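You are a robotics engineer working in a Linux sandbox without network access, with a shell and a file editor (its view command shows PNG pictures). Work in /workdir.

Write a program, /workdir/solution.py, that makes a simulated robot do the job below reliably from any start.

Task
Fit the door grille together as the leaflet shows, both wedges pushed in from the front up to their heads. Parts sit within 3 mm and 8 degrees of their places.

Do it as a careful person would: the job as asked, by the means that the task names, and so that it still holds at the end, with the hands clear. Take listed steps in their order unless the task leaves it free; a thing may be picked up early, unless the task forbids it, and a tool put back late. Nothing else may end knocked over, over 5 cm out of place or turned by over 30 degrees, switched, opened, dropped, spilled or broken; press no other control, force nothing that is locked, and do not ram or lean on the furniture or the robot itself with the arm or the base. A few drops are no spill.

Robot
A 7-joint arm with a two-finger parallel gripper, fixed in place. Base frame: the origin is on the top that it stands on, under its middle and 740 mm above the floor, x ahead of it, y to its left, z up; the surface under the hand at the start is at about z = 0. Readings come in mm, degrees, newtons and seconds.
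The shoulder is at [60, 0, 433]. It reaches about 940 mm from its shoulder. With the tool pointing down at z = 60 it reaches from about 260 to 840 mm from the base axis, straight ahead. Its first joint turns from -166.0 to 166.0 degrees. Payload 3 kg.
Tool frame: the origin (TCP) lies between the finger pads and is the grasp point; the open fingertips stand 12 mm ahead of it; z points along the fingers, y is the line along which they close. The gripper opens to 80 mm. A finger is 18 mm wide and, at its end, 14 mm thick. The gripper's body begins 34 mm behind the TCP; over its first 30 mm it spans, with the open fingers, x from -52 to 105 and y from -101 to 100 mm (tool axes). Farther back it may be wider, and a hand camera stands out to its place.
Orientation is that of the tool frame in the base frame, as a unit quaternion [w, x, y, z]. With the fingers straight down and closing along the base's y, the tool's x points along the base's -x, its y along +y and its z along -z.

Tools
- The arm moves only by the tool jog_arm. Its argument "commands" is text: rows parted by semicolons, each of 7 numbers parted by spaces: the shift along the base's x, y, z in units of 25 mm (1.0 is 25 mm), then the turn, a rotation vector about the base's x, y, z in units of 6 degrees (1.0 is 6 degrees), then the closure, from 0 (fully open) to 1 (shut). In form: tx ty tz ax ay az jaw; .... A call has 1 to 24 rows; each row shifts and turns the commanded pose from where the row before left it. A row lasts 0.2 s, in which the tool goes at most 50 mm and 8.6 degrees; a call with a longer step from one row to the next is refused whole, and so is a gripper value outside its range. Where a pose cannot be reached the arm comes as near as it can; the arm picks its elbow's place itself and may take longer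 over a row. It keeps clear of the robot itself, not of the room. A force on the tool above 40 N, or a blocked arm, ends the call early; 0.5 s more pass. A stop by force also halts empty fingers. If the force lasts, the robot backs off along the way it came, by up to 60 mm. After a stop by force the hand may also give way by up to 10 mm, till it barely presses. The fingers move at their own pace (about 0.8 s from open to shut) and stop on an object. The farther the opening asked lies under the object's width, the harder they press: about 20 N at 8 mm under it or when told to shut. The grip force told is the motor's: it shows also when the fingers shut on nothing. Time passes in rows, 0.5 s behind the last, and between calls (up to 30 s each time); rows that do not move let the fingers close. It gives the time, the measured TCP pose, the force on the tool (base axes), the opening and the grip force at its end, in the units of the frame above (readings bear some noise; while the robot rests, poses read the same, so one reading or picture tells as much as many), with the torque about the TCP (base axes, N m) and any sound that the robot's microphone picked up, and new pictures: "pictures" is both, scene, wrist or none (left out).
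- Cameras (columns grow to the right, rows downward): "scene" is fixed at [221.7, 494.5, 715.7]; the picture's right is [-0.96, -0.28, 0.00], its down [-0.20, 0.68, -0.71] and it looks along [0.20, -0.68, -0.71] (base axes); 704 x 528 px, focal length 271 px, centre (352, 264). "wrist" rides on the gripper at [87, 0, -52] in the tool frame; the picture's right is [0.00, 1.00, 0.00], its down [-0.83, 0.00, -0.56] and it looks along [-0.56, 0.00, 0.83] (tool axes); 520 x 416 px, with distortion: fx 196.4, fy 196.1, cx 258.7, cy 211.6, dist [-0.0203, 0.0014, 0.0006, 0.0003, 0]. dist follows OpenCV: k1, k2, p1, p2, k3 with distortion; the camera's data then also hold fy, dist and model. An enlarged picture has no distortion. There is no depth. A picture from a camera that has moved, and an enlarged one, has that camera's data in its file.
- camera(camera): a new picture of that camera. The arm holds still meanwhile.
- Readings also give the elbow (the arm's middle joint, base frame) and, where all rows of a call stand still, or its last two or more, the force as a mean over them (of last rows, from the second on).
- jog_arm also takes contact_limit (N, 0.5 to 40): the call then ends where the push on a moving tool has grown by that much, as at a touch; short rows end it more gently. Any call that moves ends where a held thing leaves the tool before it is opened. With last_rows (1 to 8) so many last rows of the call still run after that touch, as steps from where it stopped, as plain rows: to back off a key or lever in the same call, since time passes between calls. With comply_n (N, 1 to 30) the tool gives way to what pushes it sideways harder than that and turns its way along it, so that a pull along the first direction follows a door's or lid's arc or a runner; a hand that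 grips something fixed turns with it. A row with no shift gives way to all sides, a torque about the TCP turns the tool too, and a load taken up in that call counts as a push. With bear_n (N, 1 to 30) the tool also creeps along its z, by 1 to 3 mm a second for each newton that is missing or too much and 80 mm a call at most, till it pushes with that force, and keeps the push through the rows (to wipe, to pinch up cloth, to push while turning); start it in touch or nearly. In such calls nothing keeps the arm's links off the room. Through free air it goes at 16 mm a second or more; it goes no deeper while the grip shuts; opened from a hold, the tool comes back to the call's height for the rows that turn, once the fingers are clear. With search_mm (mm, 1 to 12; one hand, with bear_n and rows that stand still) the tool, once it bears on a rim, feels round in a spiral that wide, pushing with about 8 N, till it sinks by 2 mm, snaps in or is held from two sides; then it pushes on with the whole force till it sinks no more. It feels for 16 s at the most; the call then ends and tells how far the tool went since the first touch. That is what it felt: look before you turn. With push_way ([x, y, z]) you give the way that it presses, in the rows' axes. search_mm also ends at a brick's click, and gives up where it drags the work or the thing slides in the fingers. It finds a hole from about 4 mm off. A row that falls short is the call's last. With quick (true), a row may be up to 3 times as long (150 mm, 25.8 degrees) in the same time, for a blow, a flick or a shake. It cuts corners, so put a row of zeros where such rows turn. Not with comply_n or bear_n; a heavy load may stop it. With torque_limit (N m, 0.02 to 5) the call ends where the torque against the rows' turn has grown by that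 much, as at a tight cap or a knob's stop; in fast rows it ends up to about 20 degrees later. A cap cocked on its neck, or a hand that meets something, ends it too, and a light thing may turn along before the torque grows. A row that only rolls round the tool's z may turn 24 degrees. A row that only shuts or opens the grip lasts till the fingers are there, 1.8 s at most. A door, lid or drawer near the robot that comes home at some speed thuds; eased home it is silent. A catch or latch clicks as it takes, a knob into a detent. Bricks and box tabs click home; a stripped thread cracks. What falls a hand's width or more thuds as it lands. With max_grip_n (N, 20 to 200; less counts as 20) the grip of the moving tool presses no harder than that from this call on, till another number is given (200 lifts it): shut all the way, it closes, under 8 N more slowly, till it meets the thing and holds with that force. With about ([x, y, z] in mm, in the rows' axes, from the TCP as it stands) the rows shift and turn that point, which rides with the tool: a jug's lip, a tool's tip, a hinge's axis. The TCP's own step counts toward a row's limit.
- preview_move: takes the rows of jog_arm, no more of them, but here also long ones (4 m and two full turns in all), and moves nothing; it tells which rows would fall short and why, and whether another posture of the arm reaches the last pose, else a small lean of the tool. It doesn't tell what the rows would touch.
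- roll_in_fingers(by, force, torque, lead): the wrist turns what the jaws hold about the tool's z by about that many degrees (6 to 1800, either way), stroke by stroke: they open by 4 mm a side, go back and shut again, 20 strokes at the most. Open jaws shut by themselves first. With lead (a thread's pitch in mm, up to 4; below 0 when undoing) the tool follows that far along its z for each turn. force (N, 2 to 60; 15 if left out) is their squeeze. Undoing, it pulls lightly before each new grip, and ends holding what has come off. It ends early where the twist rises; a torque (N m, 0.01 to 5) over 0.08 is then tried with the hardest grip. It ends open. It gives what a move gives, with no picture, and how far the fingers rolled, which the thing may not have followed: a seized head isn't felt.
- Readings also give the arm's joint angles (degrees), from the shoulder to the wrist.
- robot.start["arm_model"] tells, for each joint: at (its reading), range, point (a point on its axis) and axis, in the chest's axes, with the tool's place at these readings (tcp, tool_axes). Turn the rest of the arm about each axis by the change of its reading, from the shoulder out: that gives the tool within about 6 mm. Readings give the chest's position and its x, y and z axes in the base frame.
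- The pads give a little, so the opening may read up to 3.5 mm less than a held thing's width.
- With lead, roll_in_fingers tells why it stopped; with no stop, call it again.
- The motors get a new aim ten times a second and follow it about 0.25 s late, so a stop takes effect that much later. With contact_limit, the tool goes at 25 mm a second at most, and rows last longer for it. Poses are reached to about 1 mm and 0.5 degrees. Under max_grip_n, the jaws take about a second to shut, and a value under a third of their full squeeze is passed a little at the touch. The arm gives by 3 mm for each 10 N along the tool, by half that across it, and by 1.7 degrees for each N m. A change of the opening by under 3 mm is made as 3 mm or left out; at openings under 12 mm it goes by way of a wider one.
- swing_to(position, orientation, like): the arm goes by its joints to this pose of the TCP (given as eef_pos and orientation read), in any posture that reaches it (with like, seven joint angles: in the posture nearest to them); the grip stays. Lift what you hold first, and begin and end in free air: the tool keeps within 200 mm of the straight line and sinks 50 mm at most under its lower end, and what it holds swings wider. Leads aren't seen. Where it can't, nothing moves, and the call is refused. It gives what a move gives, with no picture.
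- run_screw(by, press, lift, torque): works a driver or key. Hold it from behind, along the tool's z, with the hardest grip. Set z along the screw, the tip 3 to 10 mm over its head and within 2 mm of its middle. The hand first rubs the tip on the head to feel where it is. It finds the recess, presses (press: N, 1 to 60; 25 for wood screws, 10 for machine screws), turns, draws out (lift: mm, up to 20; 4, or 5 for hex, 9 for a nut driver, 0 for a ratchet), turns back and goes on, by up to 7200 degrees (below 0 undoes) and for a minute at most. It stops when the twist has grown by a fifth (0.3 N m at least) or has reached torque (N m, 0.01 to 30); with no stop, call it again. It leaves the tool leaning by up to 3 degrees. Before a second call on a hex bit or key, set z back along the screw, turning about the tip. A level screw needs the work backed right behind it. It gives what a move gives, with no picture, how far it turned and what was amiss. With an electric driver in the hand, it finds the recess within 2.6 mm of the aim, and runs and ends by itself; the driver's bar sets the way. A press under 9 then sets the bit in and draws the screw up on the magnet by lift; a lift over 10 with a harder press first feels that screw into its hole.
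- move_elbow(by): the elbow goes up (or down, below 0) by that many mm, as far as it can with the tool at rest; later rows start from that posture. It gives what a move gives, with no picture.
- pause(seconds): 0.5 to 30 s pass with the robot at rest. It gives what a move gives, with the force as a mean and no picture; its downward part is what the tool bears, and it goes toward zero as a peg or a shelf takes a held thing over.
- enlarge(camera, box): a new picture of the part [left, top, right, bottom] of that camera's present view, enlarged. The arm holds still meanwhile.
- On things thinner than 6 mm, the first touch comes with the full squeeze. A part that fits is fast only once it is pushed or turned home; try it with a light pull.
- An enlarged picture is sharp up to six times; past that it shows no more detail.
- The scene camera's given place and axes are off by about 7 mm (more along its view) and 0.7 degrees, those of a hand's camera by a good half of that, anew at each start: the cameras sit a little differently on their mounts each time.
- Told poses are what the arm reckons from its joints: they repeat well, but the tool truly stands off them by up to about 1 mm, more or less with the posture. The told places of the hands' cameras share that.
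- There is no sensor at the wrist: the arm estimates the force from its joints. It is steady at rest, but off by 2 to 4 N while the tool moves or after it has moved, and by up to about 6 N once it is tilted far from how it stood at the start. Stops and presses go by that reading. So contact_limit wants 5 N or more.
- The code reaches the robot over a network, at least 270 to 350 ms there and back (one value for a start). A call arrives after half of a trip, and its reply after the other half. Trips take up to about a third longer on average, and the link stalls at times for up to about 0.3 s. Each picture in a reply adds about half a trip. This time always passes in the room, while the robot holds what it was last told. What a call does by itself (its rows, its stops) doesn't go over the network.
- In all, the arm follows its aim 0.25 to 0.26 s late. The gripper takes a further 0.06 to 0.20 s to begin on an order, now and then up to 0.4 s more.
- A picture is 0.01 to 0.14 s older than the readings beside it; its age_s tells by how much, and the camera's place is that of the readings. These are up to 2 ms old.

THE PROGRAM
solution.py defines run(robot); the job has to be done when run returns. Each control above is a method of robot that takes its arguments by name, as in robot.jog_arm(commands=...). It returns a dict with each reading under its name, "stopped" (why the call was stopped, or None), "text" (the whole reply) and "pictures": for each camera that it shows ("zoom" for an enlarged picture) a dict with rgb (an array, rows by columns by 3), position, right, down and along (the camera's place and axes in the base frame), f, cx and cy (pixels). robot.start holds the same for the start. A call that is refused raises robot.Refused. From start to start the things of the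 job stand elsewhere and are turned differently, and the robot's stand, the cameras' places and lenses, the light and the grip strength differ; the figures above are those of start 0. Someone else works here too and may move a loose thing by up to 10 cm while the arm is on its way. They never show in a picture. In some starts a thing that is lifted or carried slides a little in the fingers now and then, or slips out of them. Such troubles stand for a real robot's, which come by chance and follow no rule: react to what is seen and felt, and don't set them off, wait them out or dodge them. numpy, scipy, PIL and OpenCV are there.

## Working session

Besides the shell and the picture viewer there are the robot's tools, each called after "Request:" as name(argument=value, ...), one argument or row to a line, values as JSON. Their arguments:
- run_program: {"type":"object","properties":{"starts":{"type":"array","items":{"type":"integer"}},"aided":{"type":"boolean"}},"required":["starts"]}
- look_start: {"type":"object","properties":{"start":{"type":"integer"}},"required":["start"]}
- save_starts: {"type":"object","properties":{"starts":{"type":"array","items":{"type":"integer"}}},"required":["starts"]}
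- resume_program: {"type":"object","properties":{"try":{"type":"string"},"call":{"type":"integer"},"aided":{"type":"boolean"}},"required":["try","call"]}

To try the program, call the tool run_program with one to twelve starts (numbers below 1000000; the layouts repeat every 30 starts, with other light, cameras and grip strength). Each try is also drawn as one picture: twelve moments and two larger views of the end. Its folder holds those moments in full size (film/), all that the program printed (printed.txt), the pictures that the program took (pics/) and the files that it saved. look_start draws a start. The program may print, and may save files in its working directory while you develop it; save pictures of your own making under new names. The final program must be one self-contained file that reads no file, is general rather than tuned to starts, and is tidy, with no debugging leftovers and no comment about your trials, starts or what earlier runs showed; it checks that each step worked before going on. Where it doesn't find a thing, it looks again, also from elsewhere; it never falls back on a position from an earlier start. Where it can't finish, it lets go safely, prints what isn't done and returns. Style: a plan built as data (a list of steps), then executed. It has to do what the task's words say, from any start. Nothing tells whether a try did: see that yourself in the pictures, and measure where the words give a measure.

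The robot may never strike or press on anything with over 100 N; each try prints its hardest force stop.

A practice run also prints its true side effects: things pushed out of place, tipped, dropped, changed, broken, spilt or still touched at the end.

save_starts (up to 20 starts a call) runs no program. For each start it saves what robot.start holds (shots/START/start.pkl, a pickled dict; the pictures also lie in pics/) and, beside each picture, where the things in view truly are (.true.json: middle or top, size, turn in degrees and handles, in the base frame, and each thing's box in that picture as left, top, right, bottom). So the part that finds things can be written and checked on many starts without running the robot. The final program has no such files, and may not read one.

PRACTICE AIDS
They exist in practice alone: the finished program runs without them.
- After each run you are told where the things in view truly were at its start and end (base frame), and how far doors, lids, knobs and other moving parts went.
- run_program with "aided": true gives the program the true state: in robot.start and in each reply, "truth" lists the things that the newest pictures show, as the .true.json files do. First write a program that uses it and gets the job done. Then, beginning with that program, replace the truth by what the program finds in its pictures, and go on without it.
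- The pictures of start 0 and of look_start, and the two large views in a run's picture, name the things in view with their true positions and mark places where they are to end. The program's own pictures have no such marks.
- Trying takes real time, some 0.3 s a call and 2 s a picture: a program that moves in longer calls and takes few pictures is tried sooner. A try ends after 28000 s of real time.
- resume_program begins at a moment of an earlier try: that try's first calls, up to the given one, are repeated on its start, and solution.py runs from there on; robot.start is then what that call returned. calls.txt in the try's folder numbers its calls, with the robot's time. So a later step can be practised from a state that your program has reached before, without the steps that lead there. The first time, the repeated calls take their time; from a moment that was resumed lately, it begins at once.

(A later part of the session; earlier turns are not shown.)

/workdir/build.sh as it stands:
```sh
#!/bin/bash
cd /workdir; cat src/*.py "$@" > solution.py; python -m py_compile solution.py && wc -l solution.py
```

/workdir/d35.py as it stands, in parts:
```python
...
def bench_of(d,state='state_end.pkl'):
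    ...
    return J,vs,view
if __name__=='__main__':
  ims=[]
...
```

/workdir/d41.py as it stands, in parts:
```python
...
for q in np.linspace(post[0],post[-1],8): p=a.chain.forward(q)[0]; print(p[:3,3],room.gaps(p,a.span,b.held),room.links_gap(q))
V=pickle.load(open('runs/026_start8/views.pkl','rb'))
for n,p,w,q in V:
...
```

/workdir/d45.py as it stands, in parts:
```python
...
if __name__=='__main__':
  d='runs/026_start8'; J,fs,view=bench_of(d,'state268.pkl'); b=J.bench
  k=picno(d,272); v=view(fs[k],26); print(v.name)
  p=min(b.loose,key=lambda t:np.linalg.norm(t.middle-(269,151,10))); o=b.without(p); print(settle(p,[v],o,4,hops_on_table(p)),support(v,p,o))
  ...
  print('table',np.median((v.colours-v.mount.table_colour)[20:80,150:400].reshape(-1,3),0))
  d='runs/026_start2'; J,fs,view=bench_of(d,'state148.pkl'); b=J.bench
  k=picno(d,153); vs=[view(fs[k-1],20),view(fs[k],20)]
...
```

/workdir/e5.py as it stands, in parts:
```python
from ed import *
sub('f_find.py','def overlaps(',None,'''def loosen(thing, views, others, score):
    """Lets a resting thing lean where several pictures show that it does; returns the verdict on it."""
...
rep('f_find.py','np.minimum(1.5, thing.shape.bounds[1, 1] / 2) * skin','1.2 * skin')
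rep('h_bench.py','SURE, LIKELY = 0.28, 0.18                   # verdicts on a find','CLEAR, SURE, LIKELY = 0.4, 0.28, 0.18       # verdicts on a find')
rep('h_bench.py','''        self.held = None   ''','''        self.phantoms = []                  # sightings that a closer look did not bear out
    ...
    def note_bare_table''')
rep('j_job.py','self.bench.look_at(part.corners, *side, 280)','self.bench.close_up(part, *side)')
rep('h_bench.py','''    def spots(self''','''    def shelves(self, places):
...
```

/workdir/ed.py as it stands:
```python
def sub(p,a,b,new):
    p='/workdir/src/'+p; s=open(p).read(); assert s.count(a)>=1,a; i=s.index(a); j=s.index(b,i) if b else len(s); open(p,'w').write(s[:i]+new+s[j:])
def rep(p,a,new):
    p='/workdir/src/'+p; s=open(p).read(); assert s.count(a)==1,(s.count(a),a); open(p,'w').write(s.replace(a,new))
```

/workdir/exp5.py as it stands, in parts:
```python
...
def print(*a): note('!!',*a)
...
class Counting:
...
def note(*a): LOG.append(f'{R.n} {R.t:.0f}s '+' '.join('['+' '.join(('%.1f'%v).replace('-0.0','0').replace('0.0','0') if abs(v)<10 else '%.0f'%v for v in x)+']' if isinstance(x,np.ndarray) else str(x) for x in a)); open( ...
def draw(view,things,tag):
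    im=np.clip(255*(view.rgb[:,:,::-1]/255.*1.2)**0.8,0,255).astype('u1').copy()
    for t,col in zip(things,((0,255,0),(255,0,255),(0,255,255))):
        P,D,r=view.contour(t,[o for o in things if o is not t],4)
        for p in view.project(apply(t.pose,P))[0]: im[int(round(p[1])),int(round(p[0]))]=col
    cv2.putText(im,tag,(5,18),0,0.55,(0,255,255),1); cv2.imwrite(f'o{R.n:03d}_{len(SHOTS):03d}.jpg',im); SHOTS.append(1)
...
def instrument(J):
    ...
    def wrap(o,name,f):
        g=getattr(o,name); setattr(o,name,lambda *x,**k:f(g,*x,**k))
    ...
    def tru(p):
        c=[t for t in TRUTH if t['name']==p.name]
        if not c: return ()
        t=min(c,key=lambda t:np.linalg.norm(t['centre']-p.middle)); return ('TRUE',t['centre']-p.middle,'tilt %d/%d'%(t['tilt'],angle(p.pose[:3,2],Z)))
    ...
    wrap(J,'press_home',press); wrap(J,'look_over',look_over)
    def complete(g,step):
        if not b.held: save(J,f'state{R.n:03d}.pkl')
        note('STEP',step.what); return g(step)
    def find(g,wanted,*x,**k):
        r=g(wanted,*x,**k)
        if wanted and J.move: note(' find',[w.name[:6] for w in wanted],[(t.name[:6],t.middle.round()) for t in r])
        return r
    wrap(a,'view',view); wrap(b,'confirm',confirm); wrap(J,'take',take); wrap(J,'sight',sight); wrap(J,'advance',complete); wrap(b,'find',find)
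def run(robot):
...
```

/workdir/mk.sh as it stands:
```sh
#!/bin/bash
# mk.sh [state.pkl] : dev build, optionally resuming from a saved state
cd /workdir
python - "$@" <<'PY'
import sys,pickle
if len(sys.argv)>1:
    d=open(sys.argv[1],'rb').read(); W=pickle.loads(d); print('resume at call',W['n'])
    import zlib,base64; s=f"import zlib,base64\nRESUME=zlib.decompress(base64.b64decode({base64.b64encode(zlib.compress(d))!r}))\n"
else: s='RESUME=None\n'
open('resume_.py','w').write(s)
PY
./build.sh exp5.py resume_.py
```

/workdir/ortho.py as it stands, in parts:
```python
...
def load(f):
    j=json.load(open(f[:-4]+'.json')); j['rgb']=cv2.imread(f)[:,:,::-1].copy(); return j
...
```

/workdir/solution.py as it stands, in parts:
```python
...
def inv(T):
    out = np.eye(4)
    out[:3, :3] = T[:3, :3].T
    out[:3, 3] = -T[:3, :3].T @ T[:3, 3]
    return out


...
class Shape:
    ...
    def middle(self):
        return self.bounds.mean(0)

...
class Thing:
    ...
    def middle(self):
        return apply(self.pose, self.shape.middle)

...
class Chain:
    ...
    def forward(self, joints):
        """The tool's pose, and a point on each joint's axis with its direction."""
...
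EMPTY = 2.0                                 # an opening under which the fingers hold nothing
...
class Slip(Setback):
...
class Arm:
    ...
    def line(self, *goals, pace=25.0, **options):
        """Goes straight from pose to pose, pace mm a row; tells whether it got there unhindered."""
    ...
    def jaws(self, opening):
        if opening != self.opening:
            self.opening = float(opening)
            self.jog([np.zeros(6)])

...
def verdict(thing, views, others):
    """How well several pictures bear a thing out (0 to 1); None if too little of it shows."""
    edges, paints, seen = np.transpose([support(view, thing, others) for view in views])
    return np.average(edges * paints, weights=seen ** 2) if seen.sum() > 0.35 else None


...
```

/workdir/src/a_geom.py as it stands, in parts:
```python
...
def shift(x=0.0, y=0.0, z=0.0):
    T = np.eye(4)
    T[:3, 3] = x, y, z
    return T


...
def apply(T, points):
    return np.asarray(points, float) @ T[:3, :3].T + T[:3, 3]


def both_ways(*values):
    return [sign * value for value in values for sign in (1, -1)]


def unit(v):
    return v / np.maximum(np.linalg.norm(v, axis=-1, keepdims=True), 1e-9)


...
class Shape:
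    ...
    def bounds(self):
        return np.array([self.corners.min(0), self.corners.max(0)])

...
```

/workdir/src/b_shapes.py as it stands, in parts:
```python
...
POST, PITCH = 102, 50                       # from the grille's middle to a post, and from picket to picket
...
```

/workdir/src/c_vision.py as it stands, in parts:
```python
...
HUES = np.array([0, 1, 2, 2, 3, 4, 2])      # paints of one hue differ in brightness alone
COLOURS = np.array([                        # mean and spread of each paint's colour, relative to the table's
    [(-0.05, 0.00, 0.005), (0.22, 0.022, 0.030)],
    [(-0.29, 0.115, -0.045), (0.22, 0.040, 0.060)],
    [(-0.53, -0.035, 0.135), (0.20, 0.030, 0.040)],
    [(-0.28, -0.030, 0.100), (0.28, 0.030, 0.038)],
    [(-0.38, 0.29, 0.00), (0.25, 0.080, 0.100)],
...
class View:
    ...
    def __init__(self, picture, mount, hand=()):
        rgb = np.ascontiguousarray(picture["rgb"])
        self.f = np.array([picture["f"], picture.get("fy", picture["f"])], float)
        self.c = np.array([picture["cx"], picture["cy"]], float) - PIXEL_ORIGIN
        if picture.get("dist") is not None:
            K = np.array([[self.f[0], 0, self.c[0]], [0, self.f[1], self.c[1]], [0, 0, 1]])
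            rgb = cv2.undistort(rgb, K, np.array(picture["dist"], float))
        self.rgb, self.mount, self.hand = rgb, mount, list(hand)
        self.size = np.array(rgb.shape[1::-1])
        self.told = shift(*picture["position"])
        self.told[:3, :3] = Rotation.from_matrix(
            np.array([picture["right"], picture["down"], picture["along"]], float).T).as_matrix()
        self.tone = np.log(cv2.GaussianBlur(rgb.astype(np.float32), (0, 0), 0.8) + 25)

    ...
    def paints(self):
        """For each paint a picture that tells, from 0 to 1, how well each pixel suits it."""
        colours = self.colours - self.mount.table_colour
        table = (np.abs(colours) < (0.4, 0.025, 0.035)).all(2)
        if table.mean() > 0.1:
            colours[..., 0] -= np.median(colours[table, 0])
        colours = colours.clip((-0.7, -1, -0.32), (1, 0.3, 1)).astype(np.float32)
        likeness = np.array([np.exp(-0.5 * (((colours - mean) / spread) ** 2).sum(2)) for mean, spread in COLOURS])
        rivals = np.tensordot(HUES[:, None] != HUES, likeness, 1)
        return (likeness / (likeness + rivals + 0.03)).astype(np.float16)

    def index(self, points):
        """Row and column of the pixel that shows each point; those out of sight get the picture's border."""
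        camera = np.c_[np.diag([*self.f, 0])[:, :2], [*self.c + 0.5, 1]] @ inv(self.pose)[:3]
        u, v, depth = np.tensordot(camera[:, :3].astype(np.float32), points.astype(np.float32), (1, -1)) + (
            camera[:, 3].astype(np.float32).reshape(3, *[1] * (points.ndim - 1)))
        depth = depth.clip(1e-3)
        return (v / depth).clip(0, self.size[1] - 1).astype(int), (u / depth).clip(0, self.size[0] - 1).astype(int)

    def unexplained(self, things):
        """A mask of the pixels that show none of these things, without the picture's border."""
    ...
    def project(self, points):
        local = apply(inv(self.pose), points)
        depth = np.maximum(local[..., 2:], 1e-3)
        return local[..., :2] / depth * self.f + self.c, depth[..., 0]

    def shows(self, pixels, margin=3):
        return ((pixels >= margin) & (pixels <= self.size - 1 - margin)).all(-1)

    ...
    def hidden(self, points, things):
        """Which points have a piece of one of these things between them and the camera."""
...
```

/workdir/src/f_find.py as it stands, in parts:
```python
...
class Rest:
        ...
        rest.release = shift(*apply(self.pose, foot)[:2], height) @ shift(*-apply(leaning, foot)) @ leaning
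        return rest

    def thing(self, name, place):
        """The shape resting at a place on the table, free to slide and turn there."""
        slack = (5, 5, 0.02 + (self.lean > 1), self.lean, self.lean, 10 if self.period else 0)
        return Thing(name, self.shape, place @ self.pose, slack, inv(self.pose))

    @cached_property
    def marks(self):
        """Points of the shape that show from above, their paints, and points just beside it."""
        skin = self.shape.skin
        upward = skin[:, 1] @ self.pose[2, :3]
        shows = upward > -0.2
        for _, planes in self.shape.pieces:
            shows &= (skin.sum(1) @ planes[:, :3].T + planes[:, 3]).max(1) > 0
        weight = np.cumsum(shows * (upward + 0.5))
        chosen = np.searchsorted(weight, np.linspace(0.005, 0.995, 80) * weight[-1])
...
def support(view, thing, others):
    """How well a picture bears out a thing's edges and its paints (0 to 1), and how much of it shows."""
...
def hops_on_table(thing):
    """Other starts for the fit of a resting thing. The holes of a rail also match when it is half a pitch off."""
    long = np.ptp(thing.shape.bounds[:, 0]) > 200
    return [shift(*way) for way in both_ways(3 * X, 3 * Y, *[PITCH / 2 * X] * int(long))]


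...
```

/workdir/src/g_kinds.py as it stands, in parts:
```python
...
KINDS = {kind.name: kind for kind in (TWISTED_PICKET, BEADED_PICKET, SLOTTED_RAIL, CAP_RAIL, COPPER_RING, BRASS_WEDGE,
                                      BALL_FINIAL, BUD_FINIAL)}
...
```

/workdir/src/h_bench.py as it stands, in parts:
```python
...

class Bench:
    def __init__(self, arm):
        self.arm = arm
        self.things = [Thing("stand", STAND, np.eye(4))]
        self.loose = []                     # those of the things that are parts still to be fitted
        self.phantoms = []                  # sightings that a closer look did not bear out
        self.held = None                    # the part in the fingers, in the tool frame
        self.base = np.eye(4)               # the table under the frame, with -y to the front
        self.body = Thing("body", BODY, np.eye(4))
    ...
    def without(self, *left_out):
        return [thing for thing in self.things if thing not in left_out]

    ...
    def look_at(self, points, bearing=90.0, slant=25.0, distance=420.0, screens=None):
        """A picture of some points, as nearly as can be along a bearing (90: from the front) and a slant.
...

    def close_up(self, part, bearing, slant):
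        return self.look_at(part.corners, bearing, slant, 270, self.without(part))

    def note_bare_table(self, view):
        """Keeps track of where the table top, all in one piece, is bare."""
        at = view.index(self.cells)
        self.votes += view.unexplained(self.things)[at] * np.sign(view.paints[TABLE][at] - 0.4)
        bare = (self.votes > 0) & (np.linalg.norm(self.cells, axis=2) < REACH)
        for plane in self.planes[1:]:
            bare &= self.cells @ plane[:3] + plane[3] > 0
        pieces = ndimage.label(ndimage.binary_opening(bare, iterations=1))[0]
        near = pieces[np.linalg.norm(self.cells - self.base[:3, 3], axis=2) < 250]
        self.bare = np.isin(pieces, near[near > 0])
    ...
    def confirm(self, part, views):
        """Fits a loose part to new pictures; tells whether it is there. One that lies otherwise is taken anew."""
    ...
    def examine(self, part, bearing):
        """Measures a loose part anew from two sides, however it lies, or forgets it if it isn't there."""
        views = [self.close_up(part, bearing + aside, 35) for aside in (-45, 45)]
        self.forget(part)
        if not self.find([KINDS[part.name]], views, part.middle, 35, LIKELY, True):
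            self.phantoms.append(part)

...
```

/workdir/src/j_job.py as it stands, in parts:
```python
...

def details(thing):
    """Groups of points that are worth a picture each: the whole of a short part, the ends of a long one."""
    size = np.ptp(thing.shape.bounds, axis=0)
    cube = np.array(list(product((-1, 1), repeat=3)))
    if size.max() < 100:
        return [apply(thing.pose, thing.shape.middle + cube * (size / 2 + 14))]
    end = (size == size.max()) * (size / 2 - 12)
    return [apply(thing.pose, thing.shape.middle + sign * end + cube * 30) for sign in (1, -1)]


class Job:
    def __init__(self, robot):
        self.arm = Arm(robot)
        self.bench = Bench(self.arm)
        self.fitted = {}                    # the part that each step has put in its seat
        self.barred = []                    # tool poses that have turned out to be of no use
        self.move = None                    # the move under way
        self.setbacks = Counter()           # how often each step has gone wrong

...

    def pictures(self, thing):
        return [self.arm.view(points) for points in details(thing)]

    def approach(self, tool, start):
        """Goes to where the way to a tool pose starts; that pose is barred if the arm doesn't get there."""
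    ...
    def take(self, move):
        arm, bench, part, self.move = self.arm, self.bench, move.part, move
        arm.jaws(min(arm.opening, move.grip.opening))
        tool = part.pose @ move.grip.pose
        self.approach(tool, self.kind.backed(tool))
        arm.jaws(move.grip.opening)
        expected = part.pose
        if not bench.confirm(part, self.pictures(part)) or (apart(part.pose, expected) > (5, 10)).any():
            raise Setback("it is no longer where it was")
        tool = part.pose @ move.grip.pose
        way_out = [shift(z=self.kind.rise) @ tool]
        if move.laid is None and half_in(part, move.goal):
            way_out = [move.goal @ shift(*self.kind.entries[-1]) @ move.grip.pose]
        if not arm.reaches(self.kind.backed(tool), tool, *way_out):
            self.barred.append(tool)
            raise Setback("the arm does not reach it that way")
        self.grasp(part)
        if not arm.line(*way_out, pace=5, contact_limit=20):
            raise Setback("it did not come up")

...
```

```bash
cd /workdir && export OMP_NUM_THREADS=1 OPENBLAS_NUM_THREADS=1 && cat > d46.py <<'E'
# collect (view, things) pairs from full runs, score paints old/new
from d35 import *
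def pairs(d):
    VW=pickle.load(open(d+'/views.pkl','rb')); sts=sorted(int(f[-7:-4]) for f in glob.glob(d+'/state[0-9][0-9][0-9].pkl'))
    for s0,s1 in zip([0]+sts,sts+[sts[-1]+25]):
        J,fs,view=bench_of(d,f'state{s0 or s1:03d}.pkl')
        for k,(n,pose,w,j) in enumerate(VW):
            if s0<n<=s1 and (s0 or k>14) and k<len(fs): yield n,view(fs[k],w),J.bench,w
def classify(colours,lo=(-0.7,-1,-0.32),hi=(1,0.3,1)):
    colours=colours.clip(lo,hi).astype(np.float32)
    likeness=np.array([np.exp(-0.5*(((colours-mean)/spread)**2).sum(-1)) for mean,spread in COLOURS])
    return likeness/(likeness+np.tensordot(HUES[:,None]!=HUES,likeness,1)+0.03)
def old(v,things):
    c=v.colours-v.mount.table_colour; t=(np.abs(c)<(0.4,0.025,0.035)).all(2)
    if t.mean()>0.1: c[...,0]-=np.median(c[t,0])
    return c
def local(v,things,sig=6):
    c=v.colours-v.mount.table_colour; small=c[4::8,4::8]; free=v.unexplained(things)[4::8,4::8]; cast=np.zeros_like(small)
    for reach in ((0.5,0.09,0.09),(0.4,0.04,0.05),(0.3,0.025,0.035)):
        t=(free*(np.abs(small-cast)<reach).all(2)).astype('f4')
        cast=cv2.GaussianBlur(t[...,None]*small,(0,0),sig)/(cv2.GaussianBlur(t,(0,0),sig)[...,None]+0.03)
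    return c-cv2.resize(cast,tuple(v.size))
if __name__=='__main__':
  rows=[]
  for r in ('026_start8','026_start7','026_start5','026_start2'):
    for n,v,b,w in pairs('runs/'+r):
        if n>330: break
        C=[old(v,b.things),local(v,b.things,6),local(v,b.things,12)]
        for t in b.things:
            if t.name not in KINDS: continue
            e,p,seen=support(v,t,b.without(t))
            if seen<0.2 or e<0.55: continue
            sk=t.shape.skin[::1+len(t.shape.skin)//500]; pts=apply(t.pose,sk[:,0])
            f=(unit(v.pose[:3,3]-pts)*(sk[:,1]@t.pose[:3,:3].T)).sum(1).clip(0)*~v.hidden(pts,b.things)*v.shows(v.project(pts)[0]); k=f>0.05
            at=v.index(pts[k]); rows.append((r,n,t.name,np.linalg.norm(t.middle-v.pose[:3,3]),f[k],[c[at] for c in C],t.shape.paint[0]))
        u=v.unexplained(b.things)[::16,::16]>0
        if u.mean()>0.3: rows.append((r,n,'bg',0,np.ones(u.sum()),[c[::16,::16][u] for c in C],0))
  pickle.dump(rows,open('colrows2.pkl','wb')); print(len(rows))
E
time python d46.py && cat > d47.py <<'E'
from d46 import *
rows=pickle.load(open('colrows2.pkl','rb'))
for name in sorted({r[2] for r in rows}):
  for near in (1,0):
    R=[r for r in rows if r[2]==name and (r[3]<220)==near]
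    if len(R)<3: continue
    s='%-15s %d %4d '%(name,near,len(R))
    for k,lo,hi in ((0,(-0.7,-1,-0.32),(1,0.3,1)),(0,(-0.7,-.06,-0.32),(1,0.3,.15)),(1,(-0.7,-.06,-0.32),(1,0.3,.15)),(2,(-0.7,-.06,-0.32),(1,0.3,.15))):
        P=np.array([classify(r[5][k],lo,hi)@r[4]/r[4].sum() for r in R])
        s+=' | '+str(np.percentile(P[:,R[0][6]],[2,10,50]))
        if name=='bg': s+=str(P.mean(0)[[2,3,5]])
    print(s)
E
python d47.py
```

```text
751
ball finial     0   67  | [0.35 0.58 0.76] | [0.35 0.58 0.76] | [0.38 0.57 0.77] | [0.37 0.58 0.77]
beaded picket   1   16  | [0.6  0.64 0.8 ] | [0.6  0.64 0.81] | [0.58 0.59 0.79] | [0.53 0.57 0.78]
beaded picket   0   29  | [0.69 0.75 0.91] | [0.69 0.75 0.91] | [0.63 0.72 0.88] | [0.6  0.69 0.86]
bg              1  282  | [0.04 0.27 0.78][0.09 0.22 0.  ] | [0.04 0.27 0.78][0.1  0.23 0.  ] | [0.39 0.61 0.86][0.05 0.11 0.  ] | [0.37 0.57 0.85][0.06 0.12 0.  ]
brass wedge     1    6  | [0.39 0.4  0.61] | [0.39 0.4  0.61] | [0.81 0.82 0.84] | [0.8  0.81 0.83]
brass wedge     0   31  | [0.12 0.39 0.72] | [0.12 0.39 0.72] | [0.2  0.4  0.72] | [0.22 0.39 0.72]
bud finial      0   23  | [0.8  0.83 0.88] | [0.81 0.85 0.89] | [0.55 0.73 0.85] | [0.6  0.73 0.84]
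cap rail        1    6  | [0.9  0.9  0.95] | [0.92 0.93 0.95] | [0.87 0.88 0.91] | [0.91 0.91 0.95]
cap rail        0   38  | [0.68 0.91 0.94] | [0.93 0.95 0.96] | [0.93 0.95 0.95] | [0.92 0.94 0.95]
copper ring     1   38  | [0.72 0.79 0.87] | [0.72 0.79 0.87] | [0.73 0.77 0.87] | [0.74 0.77 0.88]
copper ring     0   65  | [0.39 0.72 0.86] | [0.39 0.72 0.86] | [0.45 0.74 0.86] | [0.45 0.74 0.86]
slotted rail    1   19  | [0.3  0.32 0.61] | [0.78 0.8  0.87] | [0.77 0.78 0.82] | [0.77 0.8  0.85]
slotted rail    0   28  | [0.49 0.53 0.79] | [0.51 0.56 0.8 ] | [0.5  0.55 0.75] | [0.51 0.55 0.76]
twisted picket  1   42  | [0.59 0.62 0.89] | [0.59 0.63 0.89] | [0.6  0.62 0.87] | [0.59 0.62 0.87]
twisted picket  0   58  | [0.61 0.82 0.9 ] | [0.61 0.82 0.9 ] | [0.61 0.75 0.88] | [0.61 0.75 0.88]
real	0m49.354s
user	0m48.108s
sys	0m1.306s
```

```bash
cd /workdir && export OMP_NUM_THREADS=1 OPENBLAS_NUM_THREADS=1 && cat > e6.py <<'E'
from ed import *
rep('c_vision.py','''        self.rgb, self.mount, self.hand = rgb, mount, list(hand)
''','''        self.rgb, self.mount, self.hand = rgb, mount, list(hand)
        self.scenery = None                 # in a picture from close by: the things that are known to cover the table
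''')
sub('c_vision.py','''    @cached_property
    def paints(self):''','''        likeness = np.array(''','''    def tint(self, colours):
        """The light on each part of the picture, as the table shows it. The hand's shadow is of another colour."""
        colours = colours[4::8, 4::8]
        if self.scenery is None:
            table = (np.abs(colours) < TABLE_LIKE[-1]).all(2)
            return np.median(colours[table, 0]) * X if table.mean() > 0.1 else 0
        tint, free = 0, self.unexplained(self.scenery)[4::8, 4::8]
        for reach in TABLE_LIKE:
            table = free * (np.abs(colours - tint) < reach).all(2)
            tint = (cv2.GaussianBlur(table[..., None] * colours, (0, 0), 8)
                    / (cv2.GaussianBlur(table, (0, 0), 8)[..., None] + 0.03))
        return cv2.resize(tint, tuple(self.size))

    @cached_property
    def paints(self):
        """For each paint a picture that tells, from 0 to 1, how well each pixel suits it."""
        colours = self.colours - self.mount.table_colour
        colours = (colours - self.tint(colours)).clip((-0.7, -0.06, -0.32), (1, 0.3, 0.15)).astype(np.float32)
''')
rep('c_vision.py','HUES = ','TABLE_LIKE = ((0.5, 0.09, 0.09), (0.4, 0.04, 0.05), (0.4, 0.025, 0.035))    # ever closer bounds on its colour\nHUES = ')
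rep('f_find.py','''    long = np.ptp(thing.shape.bounds[:, 0]) > 200
    return [shift(*way) for way in both_ways(3 * X, 3 * Y, *[PITCH / 2 * X] * int(long))]''','''    holes_show = np.ptp(thing.shape.bounds[:, 0]) > 200 and abs(thing.pose[2, 2]) > 0.5
    return [shift(*way) for way in both_ways(3 * X, 3 * Y, *[PITCH / 2 * X] * int(holes_show))]''')
rep('h_bench.py','''    def close_up(self, part, bearing, slant):
        return self.look_at(part.corners, bearing, slant, 270, self.without(part))
''','''    def close_up(self, part, bearing, slant):
        view = self.look_at(part.corners, bearing, slant, 270, self.without(part))
        view.scenery = list(self.things)
        return view

    def pictures(self, thing):
        """Pictures of a thing from where the hand is."""
        views = [self.arm.view(points) for points in details(thing)]
        for view in views:
            view.scenery = [*self.things, thing]
        return views
''')
s=open('src/j_job.py').read(); i=s.index('def details(thing)'); j=s.index('class Job'); det=s[i:j]
rep('j_job.py',det,''); rep('h_bench.py','class Bench:',det+'class Bench:')
rep('j_job.py','''    def pictures(self, thing):
        return [self.arm.view(points) for points in details(thing)]

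''','')
s=open('src/j_job.py').read()
s=s.replace('bench.confirm(part, self.pictures(part))','bench.confirm(part, bench.pictures(part))').replace('self.pictures(','self.bench.pictures(')
open('src/j_job.py','w').write(s)
E
python e6.py && grep -n "pictures(" src/j_job.py && sed -i 's/view(fs\[k\],26); /view(fs[k],26); v.scenery=b.things; /; s/^  p=\[t for t in b.loose if t.name==.slotted/  for v in vs: v.scenery=b.things\n&/' d45.py && python d45.py
```

```text
84:        if not bench.confirm(part, bench.pictures(part)) or (apart(part.pose, expected) > (5, 10)).any():
109:        views, bases = self.bench.pictures(self.carried), [base] if base else []
135:        if not bench.confirm(part, bench.pictures(part)):
274:            self.inspect(step, self.bench.pictures(self.fitted[step]))
311_zoom.png
0.5704217866278674 (np.float64(0.7314124398703158), np.float64(0.7798907367900482), np.float64(1.0))
[[-0.3   0.04 -0.15]
 [-0.28  0.07 -0.11]
 [-0.24  0.08 -0.07]
 [-0.2   0.09 -0.04]
 [-0.17  0.1  -0.02]]
[0.01 0.27 0.   0.   0.03 0.64 0.  ]
table [-0.02 -0.06  0.06]
-50 [ 120.65 -260.54   12.  ] 0.84 [array([0.94, 0.9 , 0.64]), array([0.52, 0.74, 0.09])]
-25 [ 146.57 -260.38   12.  ] 0.83 [array([0.94, 0.91, 0.68]), array([0.52, 0.73, 0.17])]
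0 [ 170.32 -260.22   12.  ] 0.68 [array([0.77, 0.9 , 0.57]), array([0.84, 0.74, 0.25])]
25 [ 195.01 -260.06   12.  ] 0.38 [array([0.5 , 0.91, 0.31]), array([0.43, 0.76, 0.36])]
50 [ 217.64 -259.93   12.  ] 0.29 [array([0.49, 0.89, 0.21]), array([0.4 , 0.66, 0.52])]
```

```bash
cd /workdir && python - <<'E'
s=open('exp5.py').read()
s=s.replace("    wrap(a,'view',view);","""    def examine(g,part,bearing):
        n=len(b.phantoms); g(part,bearing); p=part if len(b.phantoms)>n else b.things[-1]
        note(' examine',part.name,'PHANTOM' if p is part else '%.2f'%(verdict(p,V,b.without(p)) or 0),apply(inv(b.base),p.middle),*tru(p))
        for v in V: draw(v,[p],'examine')
    rng=np.random.default_rng(int(abs(a.pose[:3,3].sum())*10)+R.n+SEED); dropped=Counter()
    def swing(g,last):
        h=b.held
        if h and a.width>EMPTY and rng.random()<DROP.get(h.name,0)*0.3**dropped[h.name]:
            dropped[h.name]+=1; k=rng.uniform(0.02,0.95); first=a.joints; g(first+k*(last-first)); note('INJECT',h.name,apply(inv(b.base),a.pose[:3,3]))
            a.opening=a.width+16; nxt=a.chain.forward(first+min(1,k+25/np.abs(last-first).max())*(last-first))[0]
            try: a.line(nxt,pace=30)
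            except Slip: pass
            a.jaws(0); raise Slip()
        return g(last)
    wrap(b,'examine',examine); wrap(a,'swing',swing)
    wrap(a,'view',view);""")
s=s.replace("[(t.name[:6],t.middle.round()) for t in r])","*[x for t in r for x in (t.name[:6],apply(inv(b.base),t.middle),*tru(t))])")
s=s.replace("note('STEP',step.what); return g(step)","note('STEP',step.what,'cpu',round(time.process_time())); return g(step)")
open('exp5.py','w').write(s)
s=open('mk.sh').read()
s=s.replace("open('resume_.py','w').write(s)","import os; open('resume_.py','w').write(s+'DROP='+os.environ.get('DROP','{}')+'\\nSEED='+os.environ.get('SEED','0')+'\\n')")
open('mk.sh','w').write(s)
E
./mk.sh; tail -3 solution.py; rm -rf runs/00* runs/01[3-9]* runs/02[0-3]*
```

```text
2144 solution.py
RESUME=None
DROP={}
SEED=0
```

Request:
run_program(
  starts=[1,3,4,6,9,10],
  aided=true,
)

```text
start 1: the program ran to its end; ended at 802 s after 394 calls; force stops 0; side effects: none; picture: runs/028_start1/film.png
truly, at the start (base frame, mm): twisted picket middle [815.0, 10.0, 95.0], turned 180.0 degrees; ball finial middle [235.0, -68.0, 21.0], turned 138.0 degrees; beaded picket middle [705.0, 10.0, 95.0], turned -180.0 degrees; bud finial middle [524.0, -90.0, 22.0], turned 32.0 degrees; twisted picket middle [760.0, 10.0, 95.0], turned 180.0 degrees; ball finial middle [366.0, -68.0, 21.0], turned -97.0 degrees; copper ring middle [790.0, 170.0, 29.0], turned 180.0 degrees; copper ring middle [790.0, 110.0, 29.0], turned 180.0 degrees; copper ring middle [710.0, 170.0, 29.0], turned 180.0 degrees; copper ring middle [710.0, 110.0, 29.0], turned 180.0 degrees; slotted rail middle [447.0, 146.0, 16.0], turned 175.0 degrees; cap rail middle [470.0, 207.0,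 16.0], turned 180.0 degrees; brass wedge middle [281.0, 209.0, 10.0], turned 151.0 degrees; brass wedge middle [276.0, 60.0, 10.0], turned 164.0 degrees; leaflet middle [444.0, -260.0, 133.0], turned 178.0 degrees
truly, at the end (base frame, mm): twisted picket middle [420.0, 45.0, 99.0], turned -180.0 degrees; ball finial middle [421.0, 45.0, 190.0], turned 137.0 degrees; beaded picket middle [470.0, 45.0, 99.0], turned -179.0 degrees; bud finial middle [470.0, 44.0, 191.0], turned 93.0 degrees; twisted picket middle [520.0, 45.0, 99.0], turned -179.0 degrees; ball finial middle [521.0, 45.0, 190.0], turned -126.0 degrees; copper ring middle [395.0, 46.0, 137.0], turned 180.0 degrees; copper ring middle [444.0, 46.0, 137.0], turned 180.0 degrees; copper ring middle [494.0, 45.0, 137.0], turned 180.0 degrees; copper ring middle [545.0, 45.0, 137.0], turned 180.0 degrees; slotted rail middle [469.0, 45.0, 118.0], turned 0.0 degrees; cap rail middle [470.0, 45.0, 165.0], turned -180.0 degrees; brass wedge middle [572.0, 45.0, 179.0], turned -180.0 degrees; brass wedge middle [368.0, 44.0, 179.0], turned -180.0 degrees; leaflet middle [444.0, -260.0, 133.0], turned 178.0 degrees
2 setbacks 14 fitted; t 801.0 cpu 166 MB 289

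start 3: the program ran to its end; ended at 785 s after 380 calls; force stops 0; side effects: none; picture: runs/028_start3/film.png
truly, at the start (base frame, mm): twisted picket middle [10.0, -815.0, 95.0], turned 90.0 degrees; ball finial middle [96.0, -269.0, 21.0], turned 143.0 degrees; beaded picket middle [10.0, -705.0, 95.0], turned 90.0 degrees; bud finial middle [-10.0, -392.0, 22.0], turned 40.0 degrees; twisted picket middle [10.0, -760.0, 95.0], turned 90.0 degrees; ball finial middle [-22.0, -296.0, 21.0], turned -168.0 degrees; copper ring middle [170.0, -790.0, 29.0], turned 90.0 degrees; copper ring middle [110.0, -790.0, 29.0], turned 90.0 degrees; copper ring middle [170.0, -710.0, 29.0], turned 90.0 degrees; copper ring middle [110.0, -710.0, 29.0], turned 90.0 degrees; slotted rail middle [128.0, -447.0, 16.0], turned 88.0 degrees; cap rail middle [207.0, -470.0, 16.0], turned 90.0 degrees; brass wedge middle [222.0, -220.0, 10.0], turned 99.0 degrees; brass wedge middle [236.0, -271.0, 10.0], turned 59.0 degrees; leaflet middle [-242.0, -528.0, 133.0], turned 97.0 degrees
truly, at the end (base frame, mm): twisted picket middle [45.0, -420.0, 99.0], turned 90.0 degrees; ball finial middle [45.0, -419.0, 190.0], turned 143.0 degrees; beaded picket middle [45.0, -470.0, 99.0], turned 89.0 degrees; bud finial middle [44.0, -471.0, 191.0], turned 116.0 degrees; twisted picket middle [45.0, -520.0, 99.0], turned 90.0 degrees; ball finial middle [44.0, -521.0, 190.0], turned 162.0 degrees; copper ring middle [44.0, -395.0, 137.0], turned -90.0 degrees; copper ring middle [45.0, -445.0, 137.0], turned 90.0 degrees; copper ring middle [45.0, -495.0, 137.0], turned 90.0 degrees; copper ring middle [46.0, -545.0, 137.0], turned 90.0 degrees; slotted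 rail middle [45.0, -470.0, 118.0], turned 90.0 degrees; cap rail middle [45.0, -471.0, 165.0], turned 90.0 degrees; brass wedge middle [44.0, -572.0, 179.0], turned 90.0 degrees; brass wedge middle [45.0, -368.0, 179.0], turned 90.0 degrees; leaflet middle [-242.0, -528.0, 133.0], turned 97.0 degrees
2 setbacks 14 fitted; t 784.2 cpu 149 MB 306

start 4: the program ran to its end; ended at 657 s after 250 calls; force stops 0; side effects: rail mid is still touched; picture: runs/028_start4/film.png
truly, at the start (base frame, mm): twisted picket middle [815.0, -190.0, 95.0], turned 180.0 degrees; ball finial middle [405.0, -102.0, 21.0], turned 116.0 degrees; beaded picket middle [705.0, -190.0, 95.0], turned -180.0 degrees; bud finial middle [199.0, -262.0, 22.0], turned -11.0 degrees; twisted picket middle [760.0, -190.0, 95.0], turned 180.0 degrees; ball finial middle [361.0, 63.0, 21.0], turned -52.0 degrees; copper ring middle [790.0, -30.0, 29.0], turned 180.0 degrees; copper ring middle [790.0, -90.0, 29.0], turned 180.0 degrees; copper ring middle [710.0, -30.0, 29.0], turned 180.0 degrees; copper ring middle [710.0, -90.0, 29.0], turned 180.0 degrees; slotted rail middle [450.0, -48.0, 16.0], turned -179.0 degrees; cap rail middle [470.0, 7.0, 16.0], turned 180.0 degrees; brass wedge middle [278.0, -62.0, 10.0], turned -156.0 degrees; brass wedge middle [193.0, 53.0, 10.0], turned 162.0 degrees
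truly, at the end (base frame, mm): twisted picket middle [520.0, -155.0, 99.0], turned -179.0 degrees; ball finial middle [405.0, -102.0, 21.0], turned 116.0 degrees; beaded picket middle [470.0, -155.0, 99.0], turned -179.0 degrees; bud finial middle [199.0, -262.0, 22.0], turned -11.0 degrees; twisted picket middle [420.0, -155.0, 99.0], turned -180.0 degrees; ball finial middle [361.0, 63.0, 21.0], turned -52.0 degrees; copper ring middle [790.0, -30.0, 29.0], turned 180.0 degrees; copper ring middle [790.0, -90.0, 29.0], turned 180.0 degrees; copper ring middle [710.0, -30.0, 29.0], turned 180.0 degrees; copper ring middle [710.0, -90.0, 29.0], turned 180.0 degrees; slotted rail middle [470.0, -156.0, 161.0], turned 0.0 degrees; cap rail middle [470.0, 7.0, 16.0], turned 180.0 degrees; brass wedge middle [278.0, -62.0, 10.0], turned -156.0 degrees; brass wedge middle [193.0, 53.0, 10.0], turned 162.0 degrees; leaflet middle [507.0, -383.0, 133.0], turned 169.0 degrees
14 setbacks 3 fitted; t 656.4 cpu 220 MB 295

start 6: the program ran to its end; ended at 690 s after 167 calls; force stops 1, the hardest at 40 N; side effects: rail mid is still touched; picture: runs/028_start6/film.png
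truly, at the start (base frame, mm): twisted picket middle [815.0, 10.0, 95.0], turned 180.0 degrees; ball finial middle [466.0, -28.0, 21.0], turned 75.0 degrees; beaded picket middle [705.0, 10.0, 95.0], turned -180.0 degrees; bud finial middle [333.0, 283.0, 22.0], turned 76.0 degrees; twisted picket middle [760.0, 10.0, 95.0], turned 180.0 degrees; ball finial middle [265.0, 70.0, 21.0], turned -158.0 degrees; copper ring middle [790.0, 170.0, 29.0], turned 180.0 degrees; copper ring middle [790.0, 110.0, 29.0], turned 180.0 degrees; copper ring middle [710.0, 170.0, 29.0], turned 180.0 degrees; copper ring middle [710.0, 110.0, 29.0], turned 180.0 degrees; slotted rail middle [484.0, 116.0, 11.0], turned -180.0 degrees; cap rail middle [470.0, 207.0, 16.0], turned 180.0 degrees; brass wedge middle [217.0, 105.0, 10.0], turned 173.0 degrees; brass wedge middle [223.0, 227.0, 10.0], turned 156.0 degrees
truly, at the end (base frame, mm): twisted picket middle [520.0, 45.0, 99.0], turned -179.0 degrees; ball finial middle [466.0, -28.0, 21.0], turned 75.0 degrees; beaded picket middle [470.0, 45.0, 99.0], turned -179.0 degrees; bud finial middle [333.0, 283.0, 22.0], turned 76.0 degrees; twisted picket middle [420.0, 45.0, 99.0], turned -180.0 degrees; ball finial middle [265.0, 70.0, 21.0], turned -158.0 degrees; copper ring middle [790.0, 170.0, 29.0], turned 180.0 degrees; copper ring middle [790.0, 110.0, 29.0], turned 180.0 degrees; copper ring middle [710.0, 170.0, 29.0], turned 180.0 degrees; copper ring middle [710.0, 110.0, 29.0], turned 180.0 degrees; slotted rail middle [484.0, 94.0, 21.0], turned 165.0 degrees; cap rail middle [470.0, 207.0, 16.0], turned 180.0 degrees; brass wedge middle [217.0, 105.0, 10.0], turned 173.0 degrees; brass wedge middle [223.0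, 227.0, 10.0], turned 156.0 degrees; leaflet middle [460.0, -212.0, 133.0], turned 178.0 degrees
15 setbacks 3 fitted; t 690.2 cpu 1143 MB 290

start 9: the program ran to its end; ended at 824 s after 397 calls; force stops 1, the hardest at 40 N; side effects: none; picture: runs/028_start9/film.png
truly, at the start (base frame, mm): twisted picket middle [513.0, -640.0, 95.0], turned 135.0 degrees; ball finial middle [423.0, -154.0, 21.0], turned -145.0 degrees; beaded picket middle [435.0, -562.0, 95.0], turned 135.0 degrees; bud finial middle [277.0, -67.0, 22.0], turned -84.0 degrees; twisted picket middle [474.0, -601.0, 95.0], turned 135.0 degrees; ball finial middle [50.0, -277.0, 21.0], turned -30.0 degrees; copper ring middle [608.0, -509.0, 29.0], turned 135.0 degrees; copper ring middle [566.0, -551.0, 29.0], turned 135.0 degrees; copper ring middle [552.0, -452.0, 29.0], turned 135.0 degrees; copper ring middle [509.0, -495.0, 29.0], turned 135.0 degrees; slotted rail middle [353.0, -338.0, 10.0], turned 134.0 degrees; cap rail middle [408.0, -257.0, 16.0], turned 135.0 degrees; brass wedge middle [355.0, -127.0, 10.0], turned -12.0 degrees; brass wedge middle [207.0, -169.0, 10.0], turned 112.0 degrees; leaflet middle [21.0, -487.0, 133.0], turned 130.0 degrees
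truly, at the end (base frame, mm): twisted picket middle [258.0, -336.0, 99.0], turned 135.0 degrees; ball finial middle [330.0, -406.0, 190.0], turned -146.0 degrees; beaded picket middle [294.0, -371.0, 99.0], turned 135.0 degrees; bud finial middle [294.0, -370.0, 191.0], turned -85.0 degrees; twisted picket middle [329.0, -406.0, 99.0], turned 135.0 degrees; ball finial middle [258.0, -336.0, 190.0], turned -29.0 degrees; copper ring middle [311.0, -389.0, 137.0], turned 135.0 degrees; copper ring middle [240.0, -318.0, 137.0], turned 135.0 degrees; copper ring middle [275.0, -354.0, 137.0], turned 135.0 degrees; copper ring middle [347.0, -424.0, 137.0], turned 135.0 degrees; slotted rail middle [293.0, -371.0, 118.0], turned 135.0 degrees; cap rail middle [294.0, -372.0, 165.0], turned 135.0 degrees; brass wedge middle [221.0, -300.0, 179.0], turned 135.0 degrees; brass wedge middle [366.0, -444.0, 179.0], turned 135.0 degrees; leaflet middle [21.0, -487.0, 133.0], turned 130.0 degrees
4 setbacks 14 fitted; t 823.0 cpu 158 MB 310

start 10: the program ran to its end; ended at 757 s after 360 calls; force stops 0; side effects: none; picture: runs/028_start10/film.png
truly, at the start (base frame, mm): twisted picket middle [815.0, 10.0, 95.0], turned 180.0 degrees; ball finial middle [386.0, -92.0, 21.0], turned -19.0 degrees; beaded picket middle [705.0, 10.0, 95.0], turned -180.0 degrees; bud finial middle [427.0, -33.0, 22.0], turned 20.0 degrees; twisted picket middle [760.0, 10.0, 95.0], turned 180.0 degrees; ball finial middle [255.0, -2.0, 21.0], turned -86.0 degrees; copper ring middle [790.0, 170.0, 29.0], turned 180.0 degrees; copper ring middle [790.0, 110.0, 29.0], turned 180.0 degrees; copper ring middle [710.0, 170.0, 29.0], turned 180.0 degrees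; copper ring middle [710.0, 110.0, 29.0], turned 180.0 degrees; slotted rail middle [488.0, 152.0, 16.0], turned -180.0 degrees; cap rail middle [470.0, 207.0, 16.0], turned 180.0 degrees; brass wedge middle [305.0, 158.0, 10.0], turned 159.0 degrees; brass wedge middle [298.0, 249.0, 10.0], turned -147.0 degrees; leaflet middle [543.0, -246.0, 133.0], turned 177.0 degrees
truly, at the end (base frame, mm): twisted picket middle [520.0, 45.0, 99.0], turned -179.0 degrees; ball finial middle [520.0, 45.0, 190.0], turned -20.0 degrees; beaded picket middle [470.0, 45.0, 99.0], turned -179.0 degrees; bud finial middle [470.0, 44.0, 191.0], turned -25.0 degrees; twisted picket middle [420.0, 45.0, 99.0], turned 180.0 degrees; ball finial middle [421.0, 45.0, 190.0], turned -57.0 degrees; copper ring middle [545.0, 45.0, 137.0], turned -180.0 degrees; copper ring middle [444.0, 45.0, 137.0], turned -180.0 degrees; copper ring middle [394.0, 44.0, 137.0], turned -180.0 degrees; copper ring middle [494.0, 45.0, 137.0], turned -180.0 degrees; slotted rail middle [469.0, 45.0, 118.0], turned 0.0 degrees; cap rail middle [470.0, 45.0, 165.0], turned -180.0 degrees; brass wedge middle [572.0, 45.0, 179.0], turned 180.0 degrees; brass wedge middle [368.0, 44.0, 179.0], turned -180.0 degrees; leaflet middle [543.0, -246.0, 133.0], turned 177.0 degrees
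1 setbacks 14 fitted; t 756.6 cpu 152 MB 289
```

```bash
cd /workdir; for s in 1 3 9 10; do echo == $s; grep -B3 -A7 '!!' runs/028_start$s/log.txt | grep -v "^--" | grep -v "sight\|look_over" | cut -c1-170 | head -40; done
```

```text
== 1
347 689s TAKE bud finial [524 -90 22] cost 1.3 tilt 12 
351 703s  find ['bud fi']
351 703s  confirm bud finial False 0.14 [0 0 0 0 0 0] TRUE [-0.4 0.3 0] tilt 0/0
351 703s !! bud finial: it is no longer where it was
351 703s STEP bud finial cpu 142
357 711s  find ['bud fi'] bud fi [-183 240 9.5] TRUE [-129 106 12] tilt 0/89
361 730s  find ['bud fi']
361 730s  examine bud finial PHANTOM [-183 240 9.5] TRUE [-129 106 12] tilt 0/89
365 741s  find ['bud fi'] bud fi [-54 134 22] TRUE [-0.7 0.1 0] tilt 0/0
370 754s  find ['bud fi'] bud fi [-54 135 22] TRUE [-0.6 0.7 0.1] tilt 0/0
370 754s  examine bud finial 0.46 [-54 135 22] TRUE [-0.6 0.7 0.1] tilt 0/0
394 801s !! The grille is together.
== 3
353 726s  find ['bud fi']
353 726s  confirm bud finial True 0.36 [1.4 -0.5 0 -0.1 0.1 0] TRUE [0.1 1.0 0] tilt 0/0
355 730s   stop: row 11: the arm was blocked (forearm on something [2.2 3.7 0.1]
356 732s !! bud finial: the fingers met something
356 732s STEP bud finial cpu 138
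356 732s TAKE bud finial [-10 -393 22] cost 10.9 tilt 22 
360 746s  confirm bud finial True 0.49 [0.1 -0.2 0 -0.1 0.1 0] TRUE [0 0.9 0] tilt 0/0
364 752s  width 18.1
373 770s   stop: row 14: the force on the tool changed by as much  [-0.5 0.6 -1.4]
380 784s !! The grille is together.
== 9
137 329s TAKE slotted rail [310 -632 4.0] cost 3.2 tilt 0 
143 338s  confirm slotted rail True 0.78 [-0.2 1.0 0 0 0 0.7] TRUE [-0.9 -0.4 0] tilt 0/0
145 344s   stop: row 13: the force on the tool passed its limit at [0.5 -0.4 -2.3]
146 345s !! slotted rail: the fingers met something
146 345s STEP slotted rail cpu 97
146 345s TAKE slotted rail [311 -632 4.0] cost 3.2 tilt 0 
151 354s  find ['slotte'] slotte [-194 198 4.4] TRUE [14 -48 -0.4] tilt 0/3
151 354s  confirm slotted rail False 0.01 [0 0 0 0 0 0] TRUE [-4.9 -64 0] tilt 0/0
151 354s !! slotted rail: it is no longer where it was
151 354s STEP slotted rail cpu 101
151 354s TAKE slotted rail [292 -648 4.0] cost 3.6 tilt 10 
156 367s  confirm slotted rail True 0.73 [-50 0.1 -0.6 -3.5 -0.4 -0.1] TRUE [-1.0 -0.1 -0.2] tilt 0/0
156 367s !! slotted rail: it is no longer where it was
156 367s STEP slotted rail cpu 103
156 367s TAKE slotted rail [307 -696 4.0] cost 3.2 tilt 0 
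159 371s  confirm slotted rail True 0.80 [0 0.3 -0.2 0.3 0 0] TRUE [-0.7 0 0.1] tilt 0/0
163 379s  width 23.9
175 400s  pressed [-0.1 0.2 36 -0.3 -0.3 0.2] F [0.6 0.8 -2.3]
397 823s !! The grille is together.
== 10
360 757s !! The grille is together.
```

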